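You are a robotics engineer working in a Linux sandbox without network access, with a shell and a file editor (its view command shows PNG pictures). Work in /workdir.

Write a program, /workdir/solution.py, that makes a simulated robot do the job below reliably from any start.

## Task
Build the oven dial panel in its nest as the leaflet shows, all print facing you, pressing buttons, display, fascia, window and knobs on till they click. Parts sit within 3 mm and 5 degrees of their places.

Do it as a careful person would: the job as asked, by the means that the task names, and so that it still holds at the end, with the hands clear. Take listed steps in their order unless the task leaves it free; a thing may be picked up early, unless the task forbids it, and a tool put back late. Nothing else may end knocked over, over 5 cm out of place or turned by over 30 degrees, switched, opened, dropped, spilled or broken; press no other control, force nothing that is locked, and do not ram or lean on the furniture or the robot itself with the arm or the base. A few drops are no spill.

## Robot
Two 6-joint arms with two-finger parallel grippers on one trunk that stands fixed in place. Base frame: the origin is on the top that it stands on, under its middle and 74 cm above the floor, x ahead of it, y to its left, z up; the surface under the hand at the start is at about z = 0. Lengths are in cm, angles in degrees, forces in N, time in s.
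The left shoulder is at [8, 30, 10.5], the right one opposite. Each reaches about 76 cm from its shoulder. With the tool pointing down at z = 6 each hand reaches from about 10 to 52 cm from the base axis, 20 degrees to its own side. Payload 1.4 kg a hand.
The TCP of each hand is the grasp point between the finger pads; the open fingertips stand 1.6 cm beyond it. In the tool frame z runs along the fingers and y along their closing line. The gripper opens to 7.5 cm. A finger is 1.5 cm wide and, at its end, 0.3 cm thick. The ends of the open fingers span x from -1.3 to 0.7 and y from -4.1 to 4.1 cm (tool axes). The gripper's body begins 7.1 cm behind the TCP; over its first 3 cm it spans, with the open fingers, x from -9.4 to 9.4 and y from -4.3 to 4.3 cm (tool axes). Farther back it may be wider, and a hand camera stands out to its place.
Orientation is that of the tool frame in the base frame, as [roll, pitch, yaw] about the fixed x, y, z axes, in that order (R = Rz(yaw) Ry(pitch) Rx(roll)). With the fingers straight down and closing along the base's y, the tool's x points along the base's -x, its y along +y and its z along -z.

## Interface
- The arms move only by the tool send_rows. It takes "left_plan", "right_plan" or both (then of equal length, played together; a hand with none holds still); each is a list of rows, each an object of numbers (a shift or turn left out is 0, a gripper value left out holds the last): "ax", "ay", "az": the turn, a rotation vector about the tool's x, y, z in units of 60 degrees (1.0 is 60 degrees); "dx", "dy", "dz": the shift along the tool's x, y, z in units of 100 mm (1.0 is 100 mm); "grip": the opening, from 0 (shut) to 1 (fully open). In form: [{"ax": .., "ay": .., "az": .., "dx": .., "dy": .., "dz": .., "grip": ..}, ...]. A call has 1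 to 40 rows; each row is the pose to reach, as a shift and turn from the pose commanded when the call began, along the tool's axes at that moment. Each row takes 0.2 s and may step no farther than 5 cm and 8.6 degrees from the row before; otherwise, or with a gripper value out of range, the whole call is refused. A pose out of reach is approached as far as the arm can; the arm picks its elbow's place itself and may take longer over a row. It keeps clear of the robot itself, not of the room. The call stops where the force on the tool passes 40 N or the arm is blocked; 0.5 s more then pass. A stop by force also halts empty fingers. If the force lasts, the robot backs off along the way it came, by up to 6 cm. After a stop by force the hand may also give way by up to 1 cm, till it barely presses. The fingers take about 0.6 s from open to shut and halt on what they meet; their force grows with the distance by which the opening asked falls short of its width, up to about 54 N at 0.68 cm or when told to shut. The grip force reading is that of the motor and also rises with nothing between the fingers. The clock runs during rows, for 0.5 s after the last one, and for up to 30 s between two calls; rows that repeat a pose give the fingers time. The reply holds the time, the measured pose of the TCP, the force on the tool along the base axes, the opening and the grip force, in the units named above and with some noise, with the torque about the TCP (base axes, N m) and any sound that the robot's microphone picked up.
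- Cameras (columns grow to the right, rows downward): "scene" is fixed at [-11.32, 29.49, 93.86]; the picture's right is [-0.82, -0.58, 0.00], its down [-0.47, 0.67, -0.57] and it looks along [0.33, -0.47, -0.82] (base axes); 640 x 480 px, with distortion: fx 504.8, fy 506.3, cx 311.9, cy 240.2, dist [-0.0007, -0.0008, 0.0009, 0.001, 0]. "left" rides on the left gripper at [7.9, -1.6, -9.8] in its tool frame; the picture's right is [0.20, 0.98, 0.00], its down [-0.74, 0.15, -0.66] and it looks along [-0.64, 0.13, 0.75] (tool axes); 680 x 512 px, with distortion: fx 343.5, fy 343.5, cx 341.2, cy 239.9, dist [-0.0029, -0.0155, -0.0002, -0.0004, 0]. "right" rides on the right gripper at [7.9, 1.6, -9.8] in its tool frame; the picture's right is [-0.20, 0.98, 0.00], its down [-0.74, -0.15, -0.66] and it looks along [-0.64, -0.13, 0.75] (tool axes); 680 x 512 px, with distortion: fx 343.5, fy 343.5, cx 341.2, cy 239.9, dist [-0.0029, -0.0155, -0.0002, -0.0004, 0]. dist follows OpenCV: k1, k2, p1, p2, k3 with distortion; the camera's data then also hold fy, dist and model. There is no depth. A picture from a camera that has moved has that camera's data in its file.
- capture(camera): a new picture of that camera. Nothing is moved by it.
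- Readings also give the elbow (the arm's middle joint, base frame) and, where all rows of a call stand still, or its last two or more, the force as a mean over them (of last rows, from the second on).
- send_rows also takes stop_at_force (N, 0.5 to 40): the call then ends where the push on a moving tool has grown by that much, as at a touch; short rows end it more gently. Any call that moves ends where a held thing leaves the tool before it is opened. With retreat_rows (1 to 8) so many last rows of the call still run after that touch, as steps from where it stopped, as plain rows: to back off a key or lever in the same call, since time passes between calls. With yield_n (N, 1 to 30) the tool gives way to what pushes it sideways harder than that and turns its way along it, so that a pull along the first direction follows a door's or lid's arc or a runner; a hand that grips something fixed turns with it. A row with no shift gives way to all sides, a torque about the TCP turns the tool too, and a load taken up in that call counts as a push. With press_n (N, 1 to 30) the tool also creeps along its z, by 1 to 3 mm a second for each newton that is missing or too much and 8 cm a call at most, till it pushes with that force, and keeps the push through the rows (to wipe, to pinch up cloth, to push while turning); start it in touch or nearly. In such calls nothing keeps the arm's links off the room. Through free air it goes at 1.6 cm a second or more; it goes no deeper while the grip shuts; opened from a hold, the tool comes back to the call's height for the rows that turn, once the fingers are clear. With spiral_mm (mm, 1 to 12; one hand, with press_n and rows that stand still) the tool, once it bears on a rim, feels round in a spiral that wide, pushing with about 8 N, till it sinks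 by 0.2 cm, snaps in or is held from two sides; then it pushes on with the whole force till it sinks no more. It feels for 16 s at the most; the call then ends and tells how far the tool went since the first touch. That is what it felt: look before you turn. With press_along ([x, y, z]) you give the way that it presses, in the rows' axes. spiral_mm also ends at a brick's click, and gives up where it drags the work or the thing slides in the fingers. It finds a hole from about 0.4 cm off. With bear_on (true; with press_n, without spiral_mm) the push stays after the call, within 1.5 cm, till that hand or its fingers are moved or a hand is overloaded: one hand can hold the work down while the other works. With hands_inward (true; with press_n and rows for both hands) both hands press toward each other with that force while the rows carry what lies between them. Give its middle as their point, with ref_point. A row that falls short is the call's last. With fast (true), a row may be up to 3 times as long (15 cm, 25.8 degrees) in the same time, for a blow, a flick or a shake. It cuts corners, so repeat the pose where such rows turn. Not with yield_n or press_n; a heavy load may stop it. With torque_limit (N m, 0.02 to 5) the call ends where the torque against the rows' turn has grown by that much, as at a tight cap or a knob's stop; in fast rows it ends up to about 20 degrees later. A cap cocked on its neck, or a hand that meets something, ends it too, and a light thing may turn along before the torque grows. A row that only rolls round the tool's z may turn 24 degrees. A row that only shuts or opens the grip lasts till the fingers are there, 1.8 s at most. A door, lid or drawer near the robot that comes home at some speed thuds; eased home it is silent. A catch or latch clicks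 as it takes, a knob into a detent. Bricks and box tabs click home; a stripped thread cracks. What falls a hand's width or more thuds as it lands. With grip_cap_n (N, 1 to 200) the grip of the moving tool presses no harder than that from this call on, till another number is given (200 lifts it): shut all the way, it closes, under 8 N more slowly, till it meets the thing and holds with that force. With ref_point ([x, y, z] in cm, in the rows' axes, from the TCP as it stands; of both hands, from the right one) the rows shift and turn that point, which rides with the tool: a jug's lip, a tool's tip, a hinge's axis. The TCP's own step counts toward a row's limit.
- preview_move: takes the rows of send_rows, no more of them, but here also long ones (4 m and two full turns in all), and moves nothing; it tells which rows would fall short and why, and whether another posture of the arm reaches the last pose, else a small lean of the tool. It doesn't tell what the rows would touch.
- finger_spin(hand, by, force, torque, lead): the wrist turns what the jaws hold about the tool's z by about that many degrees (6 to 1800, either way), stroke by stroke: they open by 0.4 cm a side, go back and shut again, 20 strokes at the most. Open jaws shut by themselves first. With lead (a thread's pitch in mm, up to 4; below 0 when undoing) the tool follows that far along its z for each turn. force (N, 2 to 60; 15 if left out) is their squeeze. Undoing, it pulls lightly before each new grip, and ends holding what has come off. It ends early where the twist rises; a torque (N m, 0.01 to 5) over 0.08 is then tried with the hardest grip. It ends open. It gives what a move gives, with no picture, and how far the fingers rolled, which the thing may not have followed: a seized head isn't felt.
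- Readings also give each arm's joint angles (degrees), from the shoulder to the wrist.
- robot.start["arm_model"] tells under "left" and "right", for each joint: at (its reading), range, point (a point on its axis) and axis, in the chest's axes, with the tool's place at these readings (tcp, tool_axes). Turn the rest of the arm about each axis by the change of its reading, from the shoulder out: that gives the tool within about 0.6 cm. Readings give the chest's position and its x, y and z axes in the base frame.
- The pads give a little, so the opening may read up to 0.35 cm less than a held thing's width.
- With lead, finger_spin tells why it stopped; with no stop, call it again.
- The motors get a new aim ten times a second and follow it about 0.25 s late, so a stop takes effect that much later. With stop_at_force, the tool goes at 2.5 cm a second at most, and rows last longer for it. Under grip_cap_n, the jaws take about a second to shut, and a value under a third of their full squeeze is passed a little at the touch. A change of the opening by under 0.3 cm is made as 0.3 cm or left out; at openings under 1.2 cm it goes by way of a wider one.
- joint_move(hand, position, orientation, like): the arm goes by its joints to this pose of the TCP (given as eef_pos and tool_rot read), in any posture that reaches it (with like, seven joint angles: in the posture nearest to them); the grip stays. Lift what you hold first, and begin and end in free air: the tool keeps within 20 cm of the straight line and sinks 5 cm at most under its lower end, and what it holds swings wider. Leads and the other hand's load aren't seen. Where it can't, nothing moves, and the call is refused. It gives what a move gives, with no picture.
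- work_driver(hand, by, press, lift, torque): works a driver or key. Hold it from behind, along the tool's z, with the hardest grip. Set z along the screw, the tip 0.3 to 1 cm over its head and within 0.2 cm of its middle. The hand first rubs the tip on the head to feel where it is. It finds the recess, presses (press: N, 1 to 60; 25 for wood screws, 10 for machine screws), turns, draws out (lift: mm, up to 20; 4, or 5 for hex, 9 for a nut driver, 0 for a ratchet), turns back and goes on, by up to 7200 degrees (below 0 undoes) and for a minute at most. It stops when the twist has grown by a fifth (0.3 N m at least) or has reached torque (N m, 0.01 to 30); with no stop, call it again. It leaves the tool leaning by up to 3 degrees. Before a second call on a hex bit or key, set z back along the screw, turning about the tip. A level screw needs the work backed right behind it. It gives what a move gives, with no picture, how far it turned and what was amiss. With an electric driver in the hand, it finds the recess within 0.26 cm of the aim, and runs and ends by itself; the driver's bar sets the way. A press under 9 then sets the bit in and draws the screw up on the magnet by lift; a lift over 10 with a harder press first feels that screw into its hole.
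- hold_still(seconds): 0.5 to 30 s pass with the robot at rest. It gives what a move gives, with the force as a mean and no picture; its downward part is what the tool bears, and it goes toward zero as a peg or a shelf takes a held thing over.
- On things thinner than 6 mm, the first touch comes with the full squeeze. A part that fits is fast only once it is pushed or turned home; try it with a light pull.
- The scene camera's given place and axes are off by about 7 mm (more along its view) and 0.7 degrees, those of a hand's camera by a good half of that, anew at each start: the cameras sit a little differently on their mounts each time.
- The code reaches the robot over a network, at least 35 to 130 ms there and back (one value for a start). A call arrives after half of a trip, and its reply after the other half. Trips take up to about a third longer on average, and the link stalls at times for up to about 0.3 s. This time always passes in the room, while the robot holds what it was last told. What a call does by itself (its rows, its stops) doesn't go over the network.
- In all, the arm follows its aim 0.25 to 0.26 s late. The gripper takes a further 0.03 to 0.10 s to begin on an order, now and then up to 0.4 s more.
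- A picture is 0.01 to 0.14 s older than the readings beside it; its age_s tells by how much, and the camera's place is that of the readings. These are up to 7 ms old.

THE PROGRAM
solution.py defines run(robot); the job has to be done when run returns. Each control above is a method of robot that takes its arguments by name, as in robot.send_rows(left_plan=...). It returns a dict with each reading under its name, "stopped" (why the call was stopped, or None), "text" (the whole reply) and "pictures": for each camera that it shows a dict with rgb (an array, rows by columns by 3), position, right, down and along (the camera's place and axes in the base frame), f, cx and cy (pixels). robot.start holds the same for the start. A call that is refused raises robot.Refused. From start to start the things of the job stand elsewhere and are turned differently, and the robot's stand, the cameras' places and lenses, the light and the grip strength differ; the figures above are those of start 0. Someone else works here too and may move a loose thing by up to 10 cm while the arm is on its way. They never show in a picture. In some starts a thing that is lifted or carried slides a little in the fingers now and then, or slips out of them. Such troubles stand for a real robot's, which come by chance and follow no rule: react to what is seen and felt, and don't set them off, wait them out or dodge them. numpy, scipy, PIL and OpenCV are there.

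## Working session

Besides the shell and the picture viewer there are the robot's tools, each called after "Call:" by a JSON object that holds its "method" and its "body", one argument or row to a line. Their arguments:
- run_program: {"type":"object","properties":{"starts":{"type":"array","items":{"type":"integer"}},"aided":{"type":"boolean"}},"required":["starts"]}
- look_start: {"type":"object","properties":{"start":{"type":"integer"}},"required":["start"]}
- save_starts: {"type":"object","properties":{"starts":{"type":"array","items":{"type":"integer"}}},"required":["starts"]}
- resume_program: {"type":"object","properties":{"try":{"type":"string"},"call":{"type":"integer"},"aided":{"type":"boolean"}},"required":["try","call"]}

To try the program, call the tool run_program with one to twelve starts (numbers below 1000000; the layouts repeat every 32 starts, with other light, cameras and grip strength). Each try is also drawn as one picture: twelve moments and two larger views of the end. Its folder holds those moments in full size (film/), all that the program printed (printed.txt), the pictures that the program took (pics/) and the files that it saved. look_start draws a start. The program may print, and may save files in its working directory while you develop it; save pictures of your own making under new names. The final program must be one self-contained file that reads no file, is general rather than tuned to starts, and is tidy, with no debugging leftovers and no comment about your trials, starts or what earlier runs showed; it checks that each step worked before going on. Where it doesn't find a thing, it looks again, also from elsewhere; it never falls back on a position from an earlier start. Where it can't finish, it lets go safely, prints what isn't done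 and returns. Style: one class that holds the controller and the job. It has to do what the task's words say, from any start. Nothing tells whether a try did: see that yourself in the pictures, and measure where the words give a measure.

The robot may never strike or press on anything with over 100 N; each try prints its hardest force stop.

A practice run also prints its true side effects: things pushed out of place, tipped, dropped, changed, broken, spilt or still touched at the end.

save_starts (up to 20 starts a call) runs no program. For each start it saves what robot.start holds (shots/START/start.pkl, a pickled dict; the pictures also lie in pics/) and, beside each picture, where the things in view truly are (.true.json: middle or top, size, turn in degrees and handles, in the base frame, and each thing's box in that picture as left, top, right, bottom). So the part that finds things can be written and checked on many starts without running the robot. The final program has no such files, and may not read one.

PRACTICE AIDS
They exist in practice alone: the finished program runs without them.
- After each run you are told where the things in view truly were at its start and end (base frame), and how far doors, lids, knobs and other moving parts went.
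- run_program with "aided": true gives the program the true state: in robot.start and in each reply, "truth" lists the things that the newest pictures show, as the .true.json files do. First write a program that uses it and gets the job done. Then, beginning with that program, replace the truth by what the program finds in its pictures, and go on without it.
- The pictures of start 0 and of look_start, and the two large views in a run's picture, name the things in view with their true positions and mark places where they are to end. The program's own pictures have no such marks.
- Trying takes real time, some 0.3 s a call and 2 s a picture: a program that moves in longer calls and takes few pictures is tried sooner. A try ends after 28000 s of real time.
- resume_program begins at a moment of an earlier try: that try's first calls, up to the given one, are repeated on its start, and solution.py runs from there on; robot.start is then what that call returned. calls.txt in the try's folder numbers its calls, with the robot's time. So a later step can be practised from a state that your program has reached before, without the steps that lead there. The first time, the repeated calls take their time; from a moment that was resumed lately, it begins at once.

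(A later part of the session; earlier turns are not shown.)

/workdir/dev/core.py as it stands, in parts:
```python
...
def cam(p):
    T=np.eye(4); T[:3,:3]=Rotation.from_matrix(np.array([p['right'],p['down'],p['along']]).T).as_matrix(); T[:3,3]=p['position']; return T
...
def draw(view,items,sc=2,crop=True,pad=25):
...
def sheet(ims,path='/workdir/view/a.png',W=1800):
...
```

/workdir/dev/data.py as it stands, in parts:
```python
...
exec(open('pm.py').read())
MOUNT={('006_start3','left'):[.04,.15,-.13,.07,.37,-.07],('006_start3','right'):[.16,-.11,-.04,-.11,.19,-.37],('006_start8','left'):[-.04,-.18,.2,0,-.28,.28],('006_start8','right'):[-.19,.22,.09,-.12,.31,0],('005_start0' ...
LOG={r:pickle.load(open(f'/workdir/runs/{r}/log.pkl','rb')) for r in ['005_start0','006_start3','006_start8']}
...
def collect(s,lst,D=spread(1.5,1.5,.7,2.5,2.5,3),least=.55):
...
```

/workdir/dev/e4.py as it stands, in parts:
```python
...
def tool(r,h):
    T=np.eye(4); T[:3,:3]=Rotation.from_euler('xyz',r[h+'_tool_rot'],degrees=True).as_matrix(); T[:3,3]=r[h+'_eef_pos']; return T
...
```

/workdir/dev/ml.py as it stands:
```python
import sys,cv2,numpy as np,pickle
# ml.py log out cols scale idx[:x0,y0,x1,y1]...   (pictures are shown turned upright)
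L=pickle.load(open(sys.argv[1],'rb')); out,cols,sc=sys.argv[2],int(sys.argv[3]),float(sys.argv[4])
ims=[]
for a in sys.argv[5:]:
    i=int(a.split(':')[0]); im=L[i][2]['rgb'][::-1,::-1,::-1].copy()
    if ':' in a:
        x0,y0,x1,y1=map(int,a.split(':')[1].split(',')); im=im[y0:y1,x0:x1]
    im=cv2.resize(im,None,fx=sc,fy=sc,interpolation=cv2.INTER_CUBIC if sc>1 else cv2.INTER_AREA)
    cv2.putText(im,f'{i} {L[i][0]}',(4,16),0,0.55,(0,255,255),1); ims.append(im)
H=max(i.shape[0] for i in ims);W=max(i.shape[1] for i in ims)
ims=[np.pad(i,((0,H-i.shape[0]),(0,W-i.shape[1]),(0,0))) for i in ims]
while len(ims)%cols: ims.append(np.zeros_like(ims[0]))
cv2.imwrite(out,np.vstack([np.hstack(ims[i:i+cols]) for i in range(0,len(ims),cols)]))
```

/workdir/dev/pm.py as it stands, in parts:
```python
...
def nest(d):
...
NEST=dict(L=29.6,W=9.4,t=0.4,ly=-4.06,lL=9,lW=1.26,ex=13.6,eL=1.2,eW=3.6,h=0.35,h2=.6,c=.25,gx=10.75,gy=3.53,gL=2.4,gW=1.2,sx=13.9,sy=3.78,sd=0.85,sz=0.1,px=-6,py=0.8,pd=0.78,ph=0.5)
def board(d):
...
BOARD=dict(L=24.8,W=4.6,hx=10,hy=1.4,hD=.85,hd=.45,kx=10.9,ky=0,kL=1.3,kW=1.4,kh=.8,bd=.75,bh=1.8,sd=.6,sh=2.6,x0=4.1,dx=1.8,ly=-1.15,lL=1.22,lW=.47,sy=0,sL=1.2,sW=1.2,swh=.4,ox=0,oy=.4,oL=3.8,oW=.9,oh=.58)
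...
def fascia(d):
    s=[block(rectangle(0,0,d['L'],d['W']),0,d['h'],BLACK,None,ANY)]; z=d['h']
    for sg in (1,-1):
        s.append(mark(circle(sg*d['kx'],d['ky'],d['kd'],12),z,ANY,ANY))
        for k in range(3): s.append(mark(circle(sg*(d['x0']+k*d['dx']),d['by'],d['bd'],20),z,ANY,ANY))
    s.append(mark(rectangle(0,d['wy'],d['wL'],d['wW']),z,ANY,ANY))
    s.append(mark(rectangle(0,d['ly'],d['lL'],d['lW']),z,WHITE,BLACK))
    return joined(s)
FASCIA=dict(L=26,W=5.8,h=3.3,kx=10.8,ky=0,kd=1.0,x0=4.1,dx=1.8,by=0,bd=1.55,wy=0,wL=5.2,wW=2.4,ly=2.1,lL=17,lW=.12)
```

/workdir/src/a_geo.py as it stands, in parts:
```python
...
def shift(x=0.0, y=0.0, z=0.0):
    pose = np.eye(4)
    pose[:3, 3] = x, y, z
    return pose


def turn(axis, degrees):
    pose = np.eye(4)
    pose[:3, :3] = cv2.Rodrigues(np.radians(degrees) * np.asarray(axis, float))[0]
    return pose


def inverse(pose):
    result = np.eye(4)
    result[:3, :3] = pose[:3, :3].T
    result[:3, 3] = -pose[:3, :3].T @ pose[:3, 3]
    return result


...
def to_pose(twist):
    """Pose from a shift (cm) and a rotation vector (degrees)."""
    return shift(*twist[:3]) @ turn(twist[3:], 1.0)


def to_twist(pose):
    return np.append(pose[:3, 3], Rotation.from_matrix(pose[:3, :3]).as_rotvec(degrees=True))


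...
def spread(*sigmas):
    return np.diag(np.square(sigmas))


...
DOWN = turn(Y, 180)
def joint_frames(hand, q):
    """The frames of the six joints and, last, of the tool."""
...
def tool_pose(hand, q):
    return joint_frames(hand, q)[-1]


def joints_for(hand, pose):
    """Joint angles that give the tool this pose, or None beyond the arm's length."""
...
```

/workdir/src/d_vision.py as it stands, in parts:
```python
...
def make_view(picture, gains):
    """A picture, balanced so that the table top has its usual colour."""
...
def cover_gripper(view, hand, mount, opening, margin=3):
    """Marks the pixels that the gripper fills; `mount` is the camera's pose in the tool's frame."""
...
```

```bash
cd /workdir/dev; cat > t_err.py <<'E'
from data import *
from scipy.optimize import least_squares
BOARD.update(kx=10.6,bd=.9); FASCIA.update(kx=10.6,kd=1.09,lL=16.9)
try: G=pickle.load(open('/tmp/G.pkl','rb'))
except Exception:
  G={}
  for n,s,run,idx,W in [('nest',nest(NEST),'006_start3',range(12,36),shift(28,21,.4)@turn(Z,-90)),('nest',nest(NEST),'005_start0',range(16,29),shift(28,-20.3,.4)@turn(Z,-91)),('board',board(BOARD),'006_start3',range(46,58),shift(27.2,36.6,1.56)@turn(Z,-119)),
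('fascia',fascia(FASCIA),'006_start3',range(58,63),shift(40.6,-1.6,0)@turn(Z,-82)),('fascia',fascia(FASCIA),'005_start0',range(8,16),shift(40.1,-50,0)@turn(Z,96)),('fascia',fascia(FASCIA),'006_start8',range(60,69),shift(40.4,-10,0)@turn(Z,-93)),
('board',board(BOARD),'005_start0',range(29,39),shift(38.5,13.9,1.56)@turn(Z,-93))]:
    for o in collect(s,[(run,idx,W)],D=spread(2,2,.7,4,4,4),least=.5):
        tag,h,p,r,_=LOG[run][o.i]; T=tool(r,h); m=inverse(T)@o.C; f=fit(o.view,s,o.guess,o.doubt,(4,3),start=o.pose)
        G.setdefault((run,h),[]).append((n,W,joints_for(h,T),m@f.pose,f.information,o.i))
  pickle.dump(G,open('/tmp/G.pkl','wb'))
for (run,h),obs in G.items():
  names=sorted({o[0] for o in obs}); print(run,h,names,len(obs))
  for model in ('off','off+tool','off+tool+sag'):
    def true(x,q):
        d=x[:6].copy()
        if 'sag' in model:
            F=joint_frames(h,q); a=F[0][:3,0]
            for j in (1,2,3): d[j]+=x[11+j]*((F[5][:3,3]-F[j][:3,3])@a)/30
        T=tool_pose(h,q+d)
        if 'tool' in model: T=T@to_pose(x[6:12])
        return T
    def res(x,show=False):
        out=[x[:6]/4,x[6:9]/.2,x[9:12]/1,x[12:15]/1]; E=[]
        for k,n in enumerate(names): out.append(x[15+3*k:18+3*k]/([.05,.05,.4] if n!='nest' else 5))
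        for n,W,q,P,I,i in obs:
            k=names.index(n); a=x[15+3*k:18+3*k]; Wk=W@shift(a[0],a[1])@turn(Z,a[2])
            A=true(x,q); B=Wk@inverse(P); e=np.append(B[:3,3]-A[:3,3],to_twist(B@inverse(A))[3:]); E.append(e)
            out.append(e/[.1,.1,.1,.4,.4,.3])
        return np.array(E) if show else np.concatenate(out)
    r=least_squares(res,np.zeros(15+3*len(names)),loss='soft_l1'); E=res(r.x,True)
    print('  ',model,r.x[:15],'mad*1.5',np.median(abs(E),0)*1.5)
  if len(obs)>30:
    for o,e in zip(obs,E): print(o[0],o[5],o[2].round(),e)
E
python t_err.py
```

```text
skip 006_start3 12 0.45
skip 006_start3 13 0.47
skip 006_start3 14 0.48
skip 006_start3 15 0.48
skip 006_start3 19 0.33
skip 006_start3 20 0.29
skip 006_start3 21 0.33
skip 006_start3 22 0.27
skip 006_start3 23 0.38
skip 006_start3 26 0.5
skip 006_start3 28 0.48
skip 006_start3 32 0.49
skip 006_start3 33 0.49
skip 006_start3 34 0.49
006_start3 left ['board', 'nest'] 22
   off [ 1.08 -1.36  1.88 -3.68  1.38  0.61  0.   -0.   -0.   -0.    0.   -0.    0.    0.    0.  ] mad*1.5 [0.12 0.23 0.2  0.17 1.25 0.31]
   off+tool [ 0.62 -1.59  4.33 -5.89  1.08  0.69 -0.1   0.06 -0.95 -0.56 -0.3  -0.15  0.    0.   -0.  ] mad*1.5 [0.11 0.16 0.23 0.28 1.   0.27]
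   off+tool+sag [ 0.65 -1.4   3.69 -5.93  1.07  0.69 -0.1   0.06 -0.96 -0.54 -0.29 -0.15 -0.18  0.79  0.16] mad*1.5 [0.13 0.13 0.21 0.28 0.96 0.27]
005_start0 right ['fascia', 'nest'] 21
   off [-0.51 -0.    1.39 -0.49  1.62  1.06  0.   -0.    0.   -0.   -0.    0.    0.   -0.    0.  ] mad*1.5 [0.14 0.1  0.38 1.34 0.47 0.37]
   off+tool [-0.61 -0.39  1.65 -0.56  1.72  1.13 -0.07  0.01  0.05  0.31  0.47 -0.08  0.   -0.   -0.  ] mad*1.5 [0.14 0.06 0.29 1.17 0.53 0.29]
   off+tool+sag [-0.47  1.93  1.29  0.08  1.75  1.13 -0.02  0.01  0.13  0.26  0.36 -0.09 -1.51 -0.87  4.66] mad*1.5 [0.12 0.1  0.16 1.12 0.62 0.31]
006_start3 right ['fascia'] 5
   off [ 1.54 -2.47  4.26 -4.52 -1.6   0.91 -0.   -0.    0.   -0.    0.   -0.    0.   -0.   -0.  ] mad*1.5 [0.05 0.35 0.07 0.26 0.29 0.24]
   off+tool [ 1.66 -2.53  5.02 -5.22 -1.66  0.51 -0.07 -0.19 -0.29 -0.15 -0.02  0.24 -0.   -0.    0.  ] mad*1.5 [0.04 0.08 0.05 0.19 0.43 0.32]
   off+tool+sag [ 1.66 -2.81  4.55 -5.23 -1.65  0.52 -0.07 -0.19 -0.28 -0.15 -0.01  0.24  0.18  0.59  0.36] mad*1.5 [0.04 0.07 0.07 0.2  0.47 0.32]
006_start8 right ['fascia'] 9
   off [ 0.82 -1.93  2.71 -3.99 -1.35 -2.6  -0.   -0.   -0.    0.   -0.   -0.    0.   -0.    0.  ] mad*1.5 [0.15 0.11 0.06 0.18 0.57 0.24]
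   off+tool [ 1.17 -2.75  4.37 -4.83 -1.6  -3.16 -0.12 -0.08 -0.2  -0.59 -0.23  0.3  -0.    0.   -0.  ] mad*1.5 [0.12 0.03 0.05 0.15 0.44 0.28]
   off+tool+sag [ 1.17 -4.27  4.11 -4.85 -1.57 -3.15 -0.13 -0.08 -0.18 -0.56 -0.21  0.3   1.12  0.38  0.17] mad*1.5 [0.11 0.03 0.03 0.19 0.42 0.28]
005_start0 left ['board'] 10
   off [-0.43 -1.37  2.02 -2.73  0.33  1.5  -0.   -0.   -0.    0.   -0.    0.    0.    0.   -0.  ] mad*1.5 [0.08 0.08 0.14 0.27 0.25 0.34]
   off+tool [-0.5  -1.53  2.53 -3.04  0.41  1.5  -0.02 -0.02 -0.12  0.14 -0.09 -0.05  0.    0.   -0.  ] mad*1.5 [0.06 0.11 0.17 0.23 0.32 0.35]
   off+tool+sag [-0.52 -3.41  2.63 -3.06  0.38  1.49 -0.04 -0.02 -0.1   0.16 -0.1  -0.04  1.38  0.1   0.63] mad*1.5 [0.05 0.11 0.08 0.33 0.17 0.34]
```

```bash
cd /workdir
cat > dev/e5.py <<'E'
import pickle,time
def tool(r,h):
    T=np.eye(4); T[:3,:3]=Rotation.from_euler('xyz',r[h+'_tool_rot'],degrees=True).as_matrix(); T[:3,3]=r[h+'_eef_pos']; return T
def jac(h,q):
    F=joint_frames(h,q); p=F[-1][:3,3]; J=np.zeros((6,6))
    for i,ax in enumerate((2,1,1,1,0,2)):
        a=F[i][:3,ax]; J[:3,i]=np.cross(a,p-F[i][:3,3])*np.pi/180; J[3:,i]=a
    return J
L=[];PIC=[]
def run(robot):
    try: go(robot)
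    finally: pickle.dump(L,open('ctl.pkl','wb')); pickle.dump(PIC,open('log.pkl','wb'))
def go(robot):
    h='right'; st=Record(aim=tool(robot.start,h),r=robot.start)
    def note(tag,r):
        st.r={k:v for k,v in r.items() if k not in('pictures','truth')}; L.append((tag,st.aim.copy(),st.r))
    def send(tag,poses,grip=None,**kw):
        rows=[]
        for P in poses:
            t=to_twist(inverse(st.aim)@P); rows.append(dict(zip(('dx','dy','dz','ax','ay','az'),map(float,t/[10,10,10,60,60,60]))))
            if grip is not None: rows[-1]['grip']=grip
        r=robot.send_rows(right_plan=rows,**kw); st.aim=poses[-1]; note(tag,r); return r
    def jm(P):
        r=robot.joint_move(hand=h,position=[float(v) for v in P[:3,3]],orientation=[float(v) for v in Rotation.from_matrix(P[:3,:3]).as_euler('xyz',degrees=True)])
        st.aim=P; note('jm',r)
    def cap(tag): PIC.append((tag,h,robot.capture(camera=h)['pictures'][h],st.r,None))
    def jline(tag,q1,n=3,hold=2,**kw):
        q=joints_for(h,st.aim); return send(tag,[tool_pose(h,q+(q1-q)*min(1,i/n)) for i in range(1,n+1+hold)],**kw)
    rng=np.random.default_rng(1)
    P=shift(28,-22,7)@turn(Z,90)@DOWN; jm(P); send('x',[P]*3); cap('open')
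    q0=joints_for(h,shift(0,0,-2)@P)
    for k in range(10):
        jline('back',q0+rng.choice([-1,1],6)*np.array([.6,.8,.8,1,1,1])); cap('back')
    send('shut',[P]*4,grip=0.0)
    r=send('touch',[shift(0,0,-z)@P for z in np.arange(.5,7,.5)],stop_at_force=6)
    print(r['text'][-330:]); T=tool(r,h); send('still',[st.aim]*3); cap('touch')
    jm(shift(0,0,2)@T); qt=joints_for(h,T); jline('x',qt); cap('f0')
    kp=np.array([60,60,60,20,15,5.])
    for F in (5,10,15,20,25,30,20):
        r=jline('ff%d'%F,qt+jac(h,qt)[2]*-F/100*(180/np.pi)**2/kp)
        if F in(10,20,30): cap('f%d'%F)
        if r['stopped']: print(r['stopped']); break
    qc=joints_for(h,st.aim)
    for k in range(14): jline('side',qc+rng.normal(size=6)*np.array([.7,.5,.5,1.5,1.5,3]))
    jline('up',joints_for(h,shift(0,0,3)@T),5); jm(shift(0,0,.5)@T)
    r=send('press',[st.aim]*10,press_n=20); print(r['text'][-330:]); cap('press'); send('still',[st.aim]*3)
    send('up',[st.aim@shift(0,0,-z) for z in (1,2,3,4,5)]); jm(P)
E
cat src/a_geo.py dev/e5.py > solution.py
```

```text
(no output)
```

Call:
{"method": "run_program", "body": {
  "starts": [10],
  "aided": true
}}

```text
start 10: the program ran to its end; ended at 71 s after 62 calls; force stops 0; side effects: none; picture: runs/009_start10/film.png
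truly, at the start (base frame, cm): grey back plate middle [21.1, 11.5, 1.4], turned -103.0 degrees; dial board middle [34.6, 12.3, 3.1], turned -92.0 degrees; brass spacer middle [22.0, -41.2, 1.3], turned -70.0 degrees; brass spacer middle [23.3, -44.7, 1.3], turned -70.0 degrees; brass spacer middle [24.6, -48.3, 1.3], turned -70.0 degrees; brass spacer middle [25.9, -51.9, 1.3], turned -70.0 degrees; red button middle [21.3, -54.2, 1.3], turned -70.0 degrees; orange button middle [17.1, -43.0, 1.3], turned -70.0 degrees; yellow button middle [24.1, -61.7, 1.3], turned -70.0 degrees; white button middle [19.9, -50.5, 1.3], turned -70.0 degrees; blue button middle [22.7, -58.0, 1.3], turned -70.0 degrees; green button middle [18.5, -46.7, 1.3], turned -70.0 degrees; silver-topped knob middle [27.4, -55.7, 1.3], turned -70.0 degrees; silver-topped knob middle [29.0, -60.1, 1.3], turned -70.0 degrees; black fascia middle [42.6, -49.9, 1.7], turned -102.0 degrees; display window middle [41.2, 7.5, 1.4], turned -92.0 degrees
truly, at the end (base frame, cm): grey back plate middle [21.1, 11.5, 1.4], turned -103.0 degrees; dial board middle [34.6, 12.3, 3.1], turned -92.0 degrees; brass spacer middle [22.0, -41.2, 1.3], turned -70.0 degrees; brass spacer middle [23.3, -44.7, 1.3], turned -70.0 degrees; brass spacer middle [24.6, -48.3, 1.3], turned -70.0 degrees; brass spacer middle [25.9, -51.9, 1.3], turned -70.0 degrees; red button middle [21.3, -54.2, 1.3], turned -70.0 degrees; orange button middle [17.1, -43.0, 1.3], turned -70.0 degrees; yellow button middle [24.1, -61.7, 1.3], turned -70.0 degrees; white button middle [19.9, -50.5, 1.3], turned -70.0 degrees; blue button middle [22.7, -58.0, 1.3], turned -70.0 degrees; green button middle [18.5, -46.7, 1.3], turned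 -70.0 degrees; silver-topped knob middle [27.4, -55.7, 1.3], turned -70.0 degrees; silver-topped knob middle [29.0, -60.1, 1.3], turned -70.0 degrees; digit display middle [43.2, -15.7, 0.6], turned -130.0 degrees; black fascia middle [42.6, -49.9, 1.7], turned -102.0 degrees
9]
right joints allow a turn about the tool's z of: [190.0, -50.0]
chest position: [-0.0, -0.01, 10.51]
chest axes: [[1.0, 0.0, 0.0], [0.0, 1.0, 0.0], [0.0, 0.0, 1.0]]
stopped in row 12 (right hand): the force on the tool changed by as much as was asked; the commanded pose now lies on the row's line, as far along as the tool got
0.01]
right_gripper_width: 0.0
right_grip_force: 38.4
right_joint angles: [29.6, 0.4, 0.0, 127.9, 50.7, 90.7, -60.0]
right_elbow: [7.88, -28.89, 36.91]
right joints allow a turn about the tool's z of: [190.0, -50.0]
chest position: [-0.0, -0.01, 10.51]
chest axes: [[1.0, 0.0, 0.0002], [0.0, 1.0, -0.0002], [-0.0002, 0.0002, 1.0]]
```

```bash
cd /workdir/dev; cat > t_c2.py <<'E'
from t_ctl import *
exec(open('pm.py').read())
L=pickle.load(open('../runs/009_start10/ctl.pkl','rb'));E=[];TT=[]
for tag,aim,r in L[12:]:
    T=tool(r,'right'); qa=joints_for('right',aim); qm=joints_for('right',T); J=jac('right',qm)
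    tau=J[:3].T@r['right_wrist_force']*180/np.pi/100+J[3:].T@r['right_moment']
    print(f'{tag:5s}',T[:3,3],to_twist(T@inverse(turn(Z,90)@DOWN))[3:].round(1),'e',qa-qm,r['right_wrist_force'],r['right_moment'],r['stopped'] and 'STOP')
    if tag[:2] in('ff','si'): E.append(qa-qm);TT.append(tau)
E=np.array(E);TT=np.array(TT)
print('kp',(E*TT).sum(0)/(E*E).sum(0)*180/np.pi,'corr',np.array([np.corrcoef(E[:,j],TT[:,j])[0,1] for j in range(6)]))
PIC=pickle.load(open('../runs/009_start10/log.pkl','rb')); s=nest(NEST); W=shift(28,-20,.4)@turn(Z,-90); ims=[]
for k,(tag,h,p,r,_) in enumerate(PIC):
    v=make_view(p,np.ones(3)); m=inverse(tool(r,h))@cam(p); cover_gripper(v,h,m,r[h+'_gripper_width'],8); C=cam(p); g=inverse(C)@W
    f=max((fit(v,s,g,spread(2,2,1,4,4,4),(16,8,4),start=g@shift(a,b)) for a,b in product(np.arange(-3,3.1,1) if k==0 else [0],repeat=2)),key=lambda f:f.count)
    W=C@f.pose
    if k==1: W0=W
    if k: 
        T=tool(r,h); true=W0@inverse(f.pose)@inverse(m)
        print(tag,round(f.share,2),np.append(true[:3,3]-T[:3,3],to_twist(true@inverse(T))[3:]),'sd',np.sqrt(np.diag(f.doubt)))
    if k in(0,3,12,15): ims.append(draw(v,[(s,f.pose)],1.3,False))
sheet(ims)
E
python t_c2.py
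```

```text
shut  [ 27.82 -22.23   6.68] [-0.8  0.8  0.3] e [ 0.03 -0.57 -0.36 -0.16  0.31 -0.32] [0.3, -0.6, -2.2] [0.0, -0.04, 0.04] None
touch [ 28.09 -21.99   2.57] [-0.2 -0.5  0.1] e [-0.2   2.35  2.8  -4.81  0.42  0.1 ] [0.7, 1.4, 1.8] [-0.01, 0.08, 0.02] STOP
still [ 28.06 -22.01   2.56] [-0.1 -0.4  0. ] e [-0.1   2.38  2.76 -4.85  0.28  0.1 ] [0.8, 0.0, 0.9] [0.02, -0.05, 0.0] None
jm    [ 27.88 -22.19   4.17] [-0.6  0.3 -0. ] e [ 0.2  -0.56 -0.5   0.16 -0.05 -0.09] [-0.1, 0.5, -1.4] [0.01, -0.01, -0.01] None
x     [ 28.23 -21.9    2.94] [ 0.  -0.8  0.1] e [-0.    0.33  0.62 -0.59 -0.03  0.  ] [-0.4, -1.1, 1.0] [-0.02, 0.01, 0.02] None
ff5   [ 27.98 -21.9    2.53] [ 0.  -0.4  0.2] e [-0.16  1.12  0.83 -0.22  0.53  0.04] [1.2, -0.3, 4.9] [0.01, 0.06, -0.02] None
ff10  [ 27.95 -21.92   2.41] [ 0.  -0.1  0.2] e [-0.06  1.86  1.81 -0.47  1.14 -0.08] [-1.1, -0.3, 10.3] [0.1, 0.03, -0.07] None
ff15  [ 27.95 -21.91   2.33] [ 0.1 -0.1 -0. ] e [-0.    2.8   2.7  -0.53  1.81  0.04] [-0.7, 0.3, 16.2] [0.1, 0.12, -0.02] None
ff20  [ 27.88 -21.85   2.26] [-0.   0.3  0.1] e [-0.14  3.46  3.87 -1.03  2.45  0.05] [0.3, -0.6, 22.3] [0.14, 0.12, -0.03] None
ff25  [ 27.66 -21.95   1.96] [-0.3  0.9  0.1] e [-0.16  4.05  4.48 -1.18  3.17  0.06] [2.3, 2.9, 26.4] [0.09, 0.25, -0.06] None
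ff30  [ 27.61 -21.94   1.84] [-0.3  1.1  0.1] e [-0.17  4.86  5.38 -1.35  3.82  0.05] [3.1, 2.8, 31.4] [0.15, 0.26, -0.02] None
ff20  [ 27.8  -21.93   2.21] [-0.2  0.3  0.1] e [-0.18  3.54  3.62 -0.97  2.62  0.1 ] [2.4, 2.3, 21.0] [0.13, 0.18, -0.02] None
side  [ 27.94 -21.88   2.18] [-0.1  0.7  1.4] e [-0.14  4.17  3.44 -1.79  5.42  0.61] [0.0, 0.3, 23.3] [-0.04, 0.04, -0.14] None
side  [ 27.83 -21.76   2.32] [-0.3  0.  -2.4] e [ 0.05  2.97  3.37 -0.78  3.01 -0.86] [3.4, 2.0, 18.5] [0.06, 0.19, 0.01] None
side  [ 27.82 -22.02   2.21] [-0.4  0.5 -0.7] e [-0.44  3.18  3.44 -1.35  2.83  0.78] [1.9, 2.6, 21.3] [-0.02, 0.15, -0.08] None
side  [ 27.76 -22.02   2.16] [-0.4  0.8  1.5] e [-0.49  3.66  4.08 -0.85  1.34  0.85] [1.5, 4.6, 23.6] [0.08, 0.22, -0.15] None
side  [ 27.76 -21.94   2.28] [-0.5  0.3 -2.8] e [-0.45  3.55  3.64  0.12  2.83 -0.83] [0.3, 1.2, 19.6] [0.09, 0.1, 0.05] None
side  [ 27.83 -22.     2.21] [-0.8  0.4 -0.4] e [-0.49  3.11  4.1  -2.72  1.43  1.29] [-0.1, 2.1, 23.0] [0.1, 0.19, -0.12] None
side  [ 27.86 -22.03   2.19] [-0.5  0.5  2.6] e [-0.58  3.68  3.86 -3.64  3.19  1.34] [1.3, 3.6, 23.9] [-0.02, 0.23, -0.15] None
side  [ 27.66 -21.97   2.2 ] [-0.2 -0.1  0.1] e [-0.6   3.74  3.36 -0.21  4.17 -0.73] [2.9, 2.5, 20.5] [0.03, 0.13, 0.1] None
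side  [ 27.74 -22.     2.3 ] [-0.  -0.2 -4. ] e [-0.83  3.67  3.47  0.46  3.   -1.08] [-0.7, 3.1, 20.4] [-0.05, 0.11, 0.04] None
side  [ 27.82 -22.04   2.12] [ 0.1  0.5 -0.2] e [-0.52  3.92  3.85 -1.78  2.26  1.23] [-1.9, 2.0, 22.8] [0.06, 0.15, -0.12] None
side  [ 27.81 -21.94   2.17] [-0.1  0.9  2.8] e [ 0.18  3.88  3.76 -1.51  1.89  0.53] [0.0, 1.3, 22.6] [0.11, 0.16, -0.13] None
side  [ 27.81 -22.13   2.22] [ 0.6  0.3 -2.2] e [-0.69  3.78  3.5  -2.87  2.43 -0.63] [0.8, 3.2, 23.4] [-0.03, 0.16, 0.05] None
side  [ 27.53 -21.9    2.17] [-0.1  0.4 -1.8] e [ 0.32  3.61  3.73  0.91  3.05 -0.53] [1.9, -0.1, 20.4] [0.12, 0.11, -0.08] None
side  [ 27.77 -22.09   2.1 ] [-0.1  0.5 -1.6] e [-0.68  4.18  3.54 -1.87  2.64  0.66] [-1.4, 4.0, 25.0] [0.05, 0.06, -0.09] None
up    [ 28.04 -22.07   5.12] [-0.3  0.2 -0.4] e [ 0.32 -0.81 -0.3   0.46 -0.26  0.19] [1.0, -0.1, -1.4] [0.04, -0.01, -0.01] None
jm    [ 28.31 -21.87   3.5 ] [ 0.4 -1.1 -0.4] e [ 0.2   0.55  0.61 -0.35 -0.22  0.31] [-0.2, 0.0, 2.0] [-0.04, 0.08, 0.0] None
press [ 28.24 -21.95   2.41] [-0.1 -1.2 -0.4] e [-0.04 -0.43 -1.2   2.28  0.27  0.54] [0.1, 3.6, 20.3] [0.08, 0.29, -0.01] None
still [ 28.24 -21.95   2.41] [-0.1 -1.2 -0.4] e [-0.04 -0.43 -1.2   2.28  0.27  0.54] [1.0, 2.8, 20.3] [0.08, 0.31, -0.04] None
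up    [ 27.93 -22.25   4.6 ] [-0.8  0.  -0.1] e [ 0.25 -2.26 -6.12  7.65  0.28 -0.05] [-3.2, 0.0, -3.2] [0.03, -0.08, -0.08] None
jm    [ 27.94 -22.15   6.52] [-0.8  0.1 -0. ] e [-0.2  -0.46 -0.83  0.81  0.65  0.2 ] [-0.5, -0.7, -2.9] [-0.03, -0.07, 0.02] None
kp [-52.7  -73.47 -77.89  -6.63  -9.82  -6.55] corr [-0.82 -0.94 -0.92 -0.16 -0.67 -0.73]
back 0.42 [ 0.  0.  0.  0. -0.  0.] sd [0.01 0.01 0.01 0.46 0.1  0.04]
back 0.43 [-0.17 -0.08 -0.09 -0.03 -1.53 -0.32] sd [0.02 0.01 0.01 0.35 0.08 0.03]
back 0.42 [-0.07 -0.1  -0.06 -0.09  0.15  0.02] sd [0.01 0.01 0.01 0.38 0.08 0.03]
back 0.46 [-0.11 -0.07 -0.16  0.13 -1.17 -0.04] sd [0.01 0.01 0.01 0.36 0.08 0.03]
back 0.46 [-0.1  -0.21 -0.13  0.2  -0.56 -0.3 ] sd [0.01 0.01 0.01 0.34 0.08 0.03]
back 0.41 [-0.14 -0.06 -0.13  0.03  0.04  0.03] sd [0.01 0.01 0.01 0.36 0.08 0.03]
back 0.42 [-0.14 -0.22 -0.16  0.08 -1.04 -0.38] sd [0.01 0.01 0.01 0.35 0.08 0.03]
back 0.38 [ 0.2  -0.02 -0.2  -0.12  3.17  0.19] sd [0.01 0.01 0.01 0.32 0.07 0.03]
back 0.39 [ 0.36 -0.19 -0.08 -0.23  3.37 -0.19] sd [0.01 0.01 0.01 0.4  0.08 0.04]
back 0.41 [ 0.99 -0.15 -0.4  -1.47 11.02  0.52] sd [0.01 0.01 0.02 0.33 0.07 0.04]
touch 0.48 [ 0.25 -0.05 -0.19  3.5   1.77 -0.65] sd [0.01 0.02 0.02 0.5  0.15 0.06]
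f0 0.58 [ 0.41 -0.19 -0.02  0.12  4.32  0.12] sd [0.01 0.02 0.02 0.61 0.14 0.06]
f10 0.57 [ 0.27 -0.24  0.1  -0.27  0.18 -0.18] sd [0.01 0.02 0.02 0.62 0.15 0.05]
f20 0.59 [ 0.15 -0.25  0.19 -0.44 -2.68 -0.18] sd [0.01 0.02 0.03 0.82 0.14 0.05]
f30 0.48 [  0.08  -0.17   0.07   2.08 -10.95  -0.8 ] sd [0.01 0.01 0.04 0.57 0.19 0.05]
f20 0.58 [ 0.04 -0.19 -0.04 -0.37 -7.4  -0.37] sd [0.01 0.01 0.03 0.55 0.15 0.05]
press 0.61 [ 0.72 -0.08  0.13 -0.18 10.14  0.41] sd [0.01 0.02 0.03 0.57 0.13 0.06]
```

View /workdir/view/a.png

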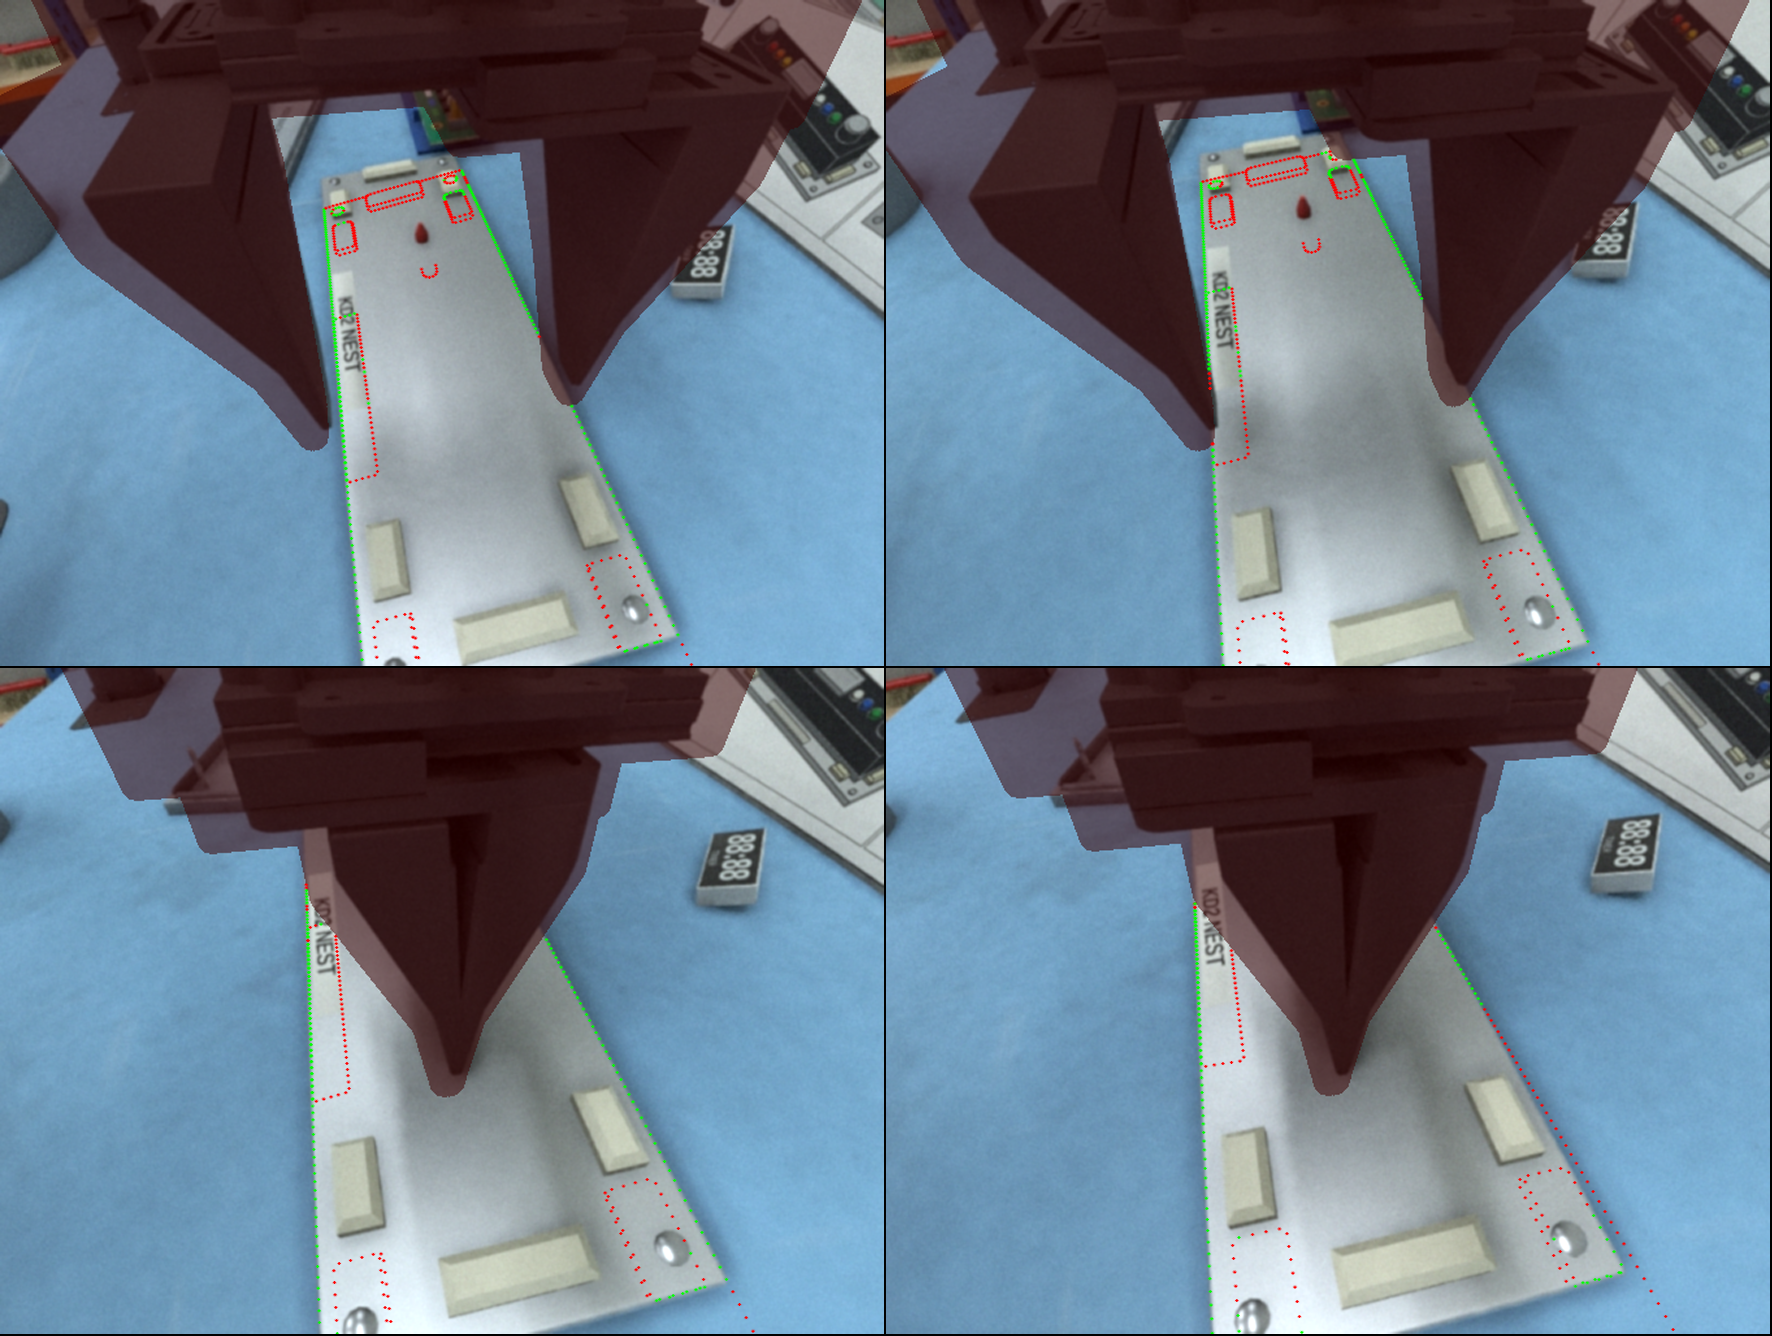

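```bash
cd /workdir/dev; sed -i 's/W=shift(28,-20,.4)/W=shift(28,-16,.4)/; s/^    print(f.{tag:5s}/    if 0: print(f'"'"'{tag:5s}/' t_c2.py; cat >> t_c2.py <<'E'
print(np.c_[E[:,3],TT[:,3],E[:,4],TT[:,4],E[:,5],TT[:,5],E[:,0],TT[:,0]])
E
python t_c2.py
```

```text
kp [-52.7  -73.47 -77.89  -6.63  -9.82  -6.55] corr [-0.82 -0.94 -0.92 -0.16 -0.67 -0.73]
back 0.72 [ 0. -0.  0.  0.  0.  0.] sd [0.   0.   0.01 0.18 0.04 0.02]
back 0.71 [-0.05 -0.25 -0.02 -0.28  0.01 -0.3 ] sd [0.   0.   0.01 0.17 0.04 0.02]
back 0.69 [-0.08 -0.09 -0.01 -0.23  0.23 -0.  ] sd [0.   0.   0.01 0.17 0.04 0.02]
back 0.71 [-0.01 -0.05 -0.09 -0.1  -0.07 -0.01] sd [0.   0.   0.01 0.17 0.04 0.02]
back 0.73 [-0.05 -0.19 -0.1  -0.01 -0.01 -0.29] sd [0.   0.   0.01 0.17 0.04 0.02]
back 0.7 [-0.14 -0.05 -0.11 -0.1   0.16  0.05] sd [0.   0.   0.01 0.16 0.04 0.02]
back 0.71 [-0.03 -0.21 -0.1  -0.12  0.18 -0.34] sd [0.   0.   0.01 0.17 0.04 0.02]
back 0.68 [-0.12 -0.04 -0.11 -0.07  0.28  0.08] sd [0.   0.   0.01 0.17 0.04 0.02]
back 0.7 [ 0.   -0.2  -0.04 -0.05  0.01 -0.34] sd [0.   0.   0.01 0.17 0.04 0.02]
back 0.72 [-0.04 -0.22 -0.08 -0.17  0.25 -0.32] sd [0.   0.   0.01 0.18 0.04 0.02]
touch 0.73 [ 0.13 -0.08 -0.03 -0.22 -0.43 -0.01] sd [0.   0.01 0.02 0.2  0.13 0.04]
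f0 0.71 [ 0.07 -0.18 -0.05 -0.12 -0.31 -0.06] sd [0.   0.01 0.02 0.22 0.14 0.04]
f10 0.71 [ 0.19 -0.23  0.1  -0.48 -0.64 -0.19] sd [0.   0.01 0.03 0.2  0.14 0.04]
f20 0.72 [ 0.23 -0.24  0.28 -0.6  -0.77 -0.06] sd [0.   0.01 0.02 0.21 0.14 0.04]
f30 0.71 [ 0.5  -0.18  0.71 -0.4  -1.66 -0.13] sd [0.   0.01 0.02 0.21 0.14 0.04]
f20 0.71 [ 0.34 -0.18  0.29 -0.59 -0.91 -0.06] sd [0.   0.01 0.02 0.2  0.14 0.04]
press 0.71 [ 0.04 -0.08  0.12 -0.33 -0.42  0.02] sd [0.   0.01 0.02 0.2  0.13 0.04]
[[-0.22 -0.07  0.53 -0.29  0.04  0.03 -0.16 -0.18]
 [-0.47  0.46  1.14 -0.25 -0.08 -0.12 -0.06 -0.05]
 [-0.53  0.51  1.81 -0.37  0.04 -0.05 -0.    0.1 ]
 [-1.03  0.55  2.45 -0.77  0.05 -0.02 -0.14 -0.19]
 [-1.18  0.03  3.17 -0.56  0.06  0.03 -0.16  0.38]
 [-1.35  0.    3.82 -0.77  0.05  0.09 -0.17  0.34]
 [-0.97 -0.19  2.62 -0.47  0.1   0.08 -0.18  0.29]
 [-1.79  0.57  5.42 -0.86  0.61 -0.15 -0.14 -0.07]
 [-0.78 -0.36  3.01 -0.55 -0.86  0.16  0.05  0.17]
 [-1.35 -0.04  2.83 -0.54  0.78 -0.01 -0.44  0.34]
 [-0.85 -0.13  1.34 -0.19  0.85 -0.09 -0.49  0.73]
 [ 0.12  0.34  2.83 -0.47 -0.83  0.06 -0.45  0.29]
 [-2.72  0.47  1.43 -0.41  1.29 -0.13 -0.49  0.35]
 [-3.64  0.06  3.19 -0.44  1.34 -0.09 -0.58  0.53]
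 [-0.21 -0.35  4.17 -0.59 -0.73  0.23 -0.6   0.41]
 [ 0.46  0.38  3.   -0.24 -1.08  0.   -0.83  0.77]
 [-1.78  0.8   2.26 -0.28  1.23 -0.21 -0.52  0.47]
 [-1.51  0.46  1.89 -0.5   0.53 -0.14  0.18  0.15]
 [-2.87  0.14  2.43 -0.38 -0.63  0.07 -0.69  0.68]
 [ 0.91  0.16  3.05 -0.77 -0.53 -0.    0.32 -0.26]
 [-1.87  0.47  2.64 -0.16  0.66 -0.17 -0.68  0.89]]
```

```bash
cd /workdir/dev; cat > t_c3.py <<'E'
from t_ctl import *
exec(open('pm.py').read())
L=[l for l in pickle.load(open('../runs/009_start10/ctl.pkl','rb')) if l[0]=='back']
PIC=pickle.load(open('../runs/009_start10/log.pkl','rb')); s=nest(NEST); W=shift(28,-16,.4)@turn(Z,-90); D=[];S=[]
for k,(tag,h,p,r,_) in enumerate(PIC[:11]):
    v=make_view(p,np.ones(3)); m=inverse(tool(r,h))@cam(p); cover_gripper(v,h,m,r[h+'_gripper_width'],8); C=cam(p); g=inverse(C)@W
    f=max((fit(v,s,g,spread(2,2,1,4,4,4),(16,8,4),start=g@shift(a,b)) for a,b in product(np.arange(-3,3.1,1) if k==0 else [0],repeat=2)),key=lambda f:f.count)
    W=C@f.pose
    if k==0: W0=W; continue
    T=tool(r,h); true=W0@inverse(f.pose)@inverse(m); q=joints_for(h,T); d=joints_for(h,true)-q; sg=np.sign(joints_for(h,L[k-1][1])-q)
    print(d,sg); D.append(d);S.append(sg)
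D=np.array(D);S=np.array(S)
print([round(np.polyfit(S[:,j],D[:,j],1)[0],2) for j in range(6)])
E
python t_c3.py
```

```text
[ 0.33  0.35 -0.46 -0.05 -0.03 -0.06] [-1.  1.  1. -1. -1. -1.]
[ 0.03  0.2  -0.2  -0.01 -0.27 -0.05] [ 1.  1. -1. -1.  1. -1.]
[ 0.3   0.4  -0.43  0.19 -0.13 -0.03] [-1.  1. -1. -1.  1.  1.]
[ 0.32  0.33 -0.19 -0.31 -0.15 -0.07] [-1. -1.  1.  1.  1.  1.]
[-0.    0.16 -0.03 -0.28 -0.05 -0.01] [ 1. -1. -1.  1. -1. -1.]
[ 0.4   0.28 -0.1  -0.16 -0.04 -0.08] [-1. -1.  1. -1. -1. -1.]
[-0.07  0.39 -0.23 -0.11 -0.05  0.  ] [ 1. -1.  1. -1. -1.  1.]
[ 0.35  0.4  -0.24 -0.04  0.04  0.01] [-1. -1. -1. -1. -1.  1.]
[-0.08  0.25 -0.25 -0.12 -0.07  0.01] [ 1.  1. -1.  1. -1.  1.]
[-0.08  0.44 -0.3   0.01 -0.06  0.03] [ 1. -1.  1. -1. -1.  1.]
[np.float64(-0.19), np.float64(-0.02), np.float64(-0.01), np.float64(-0.11), np.float64(-0.07), np.float64(0.02)]
```

```bash
cd /workdir
python dev/ml.py runs/006_start3/log.pkl view/a.png 4 0.66 36 37 39 40 41 42 43 44 45 72 74 76 77 78 80 82
```

```text
(no output)
```

View /workdir/view/a.png

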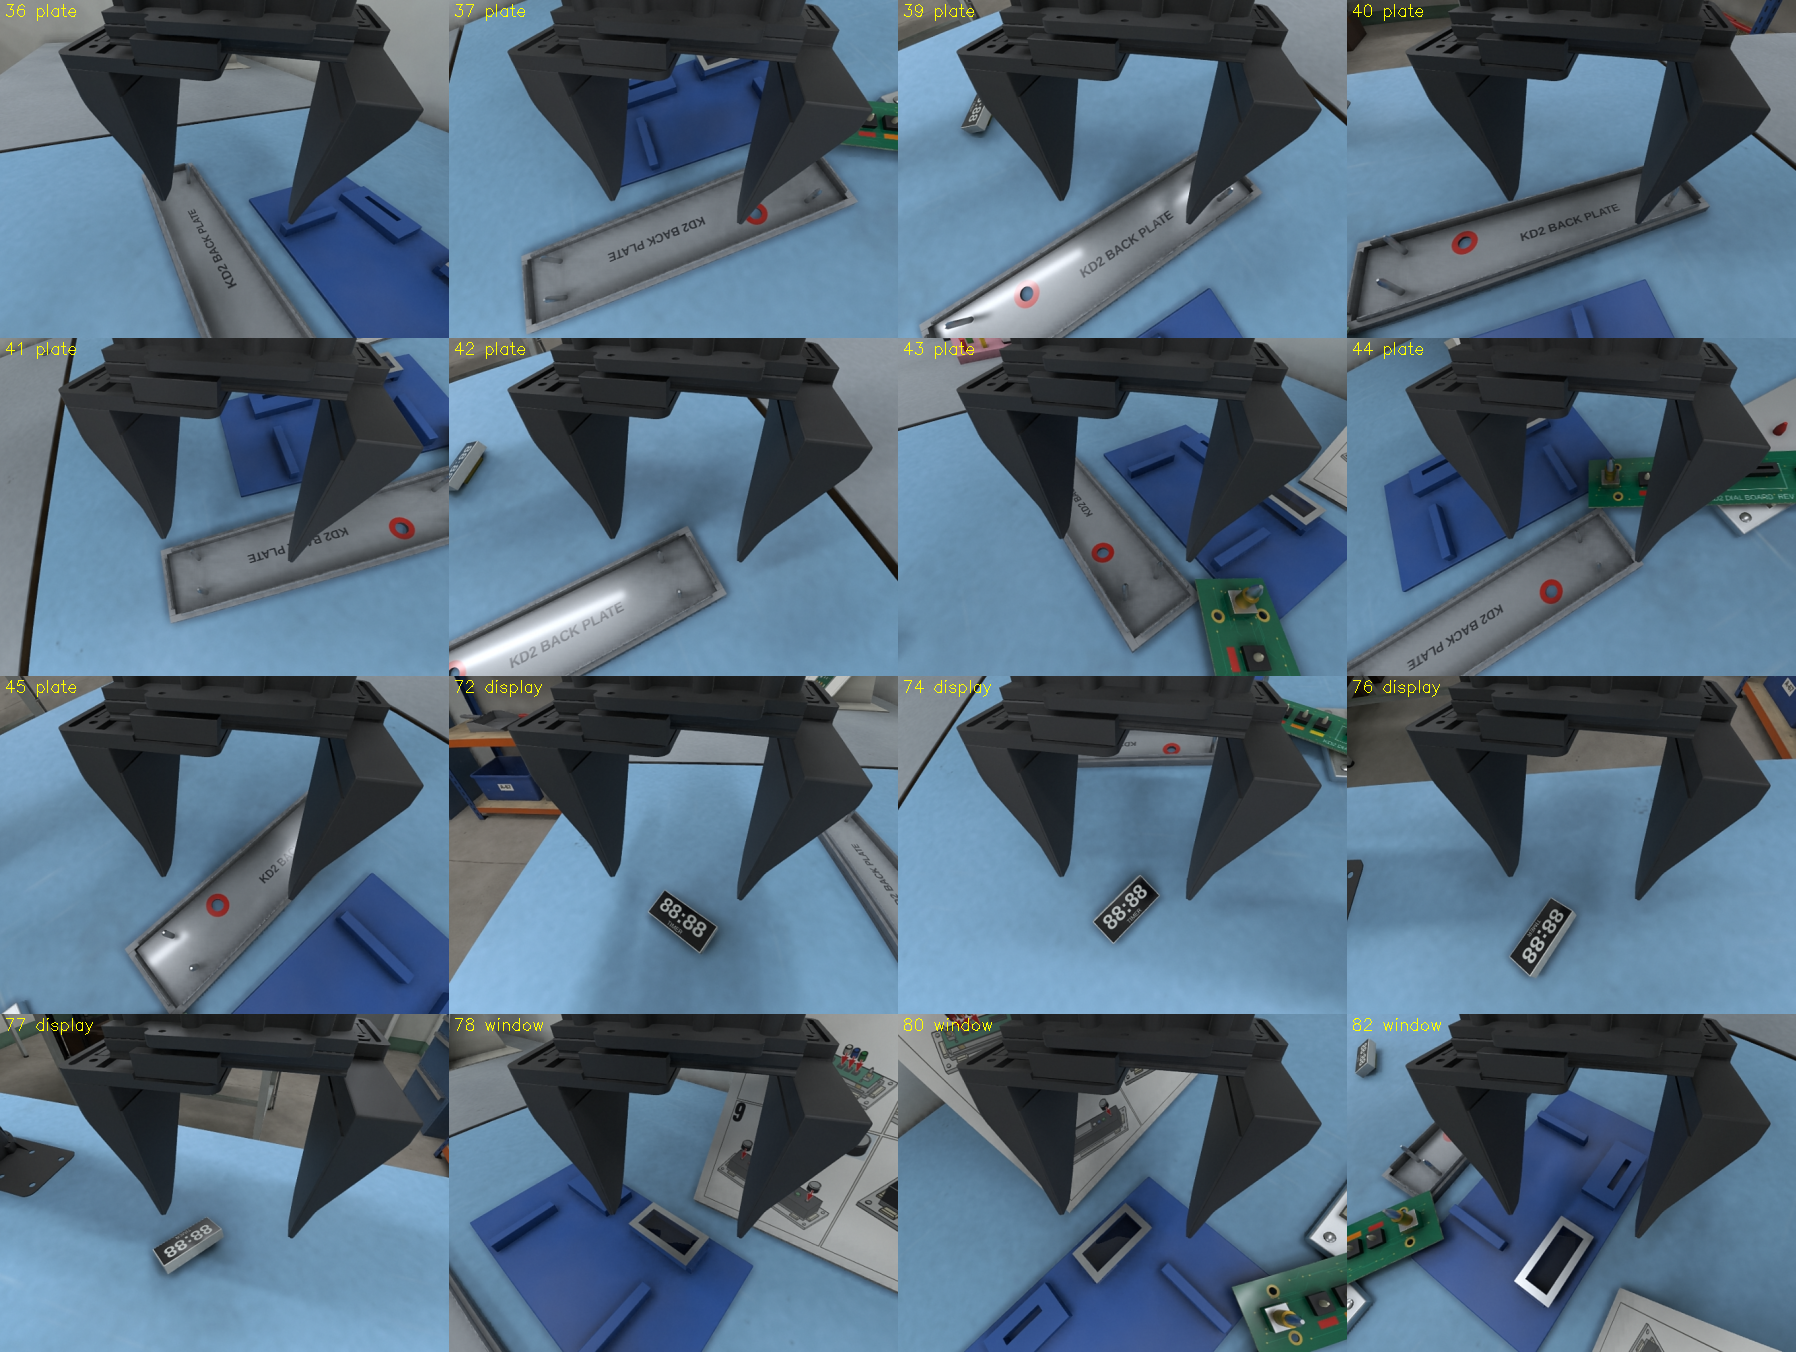

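```bash
cd /workdir; python dev/ml.py runs/006_start3/log.pkl view/a.png 4 3.4 40:0,335,130,455 41:235,300,365,420 43:290,360,420,480 42:0,110,130,230 72:290,310,420,430 77:225,290,355,410 76:230,330,360,450 78:270,275,400,395 79:285,260,415,380 80:255,285,385,405 65:300,175,430,295 65:10,320,140,440
```

```text
(no output)
```

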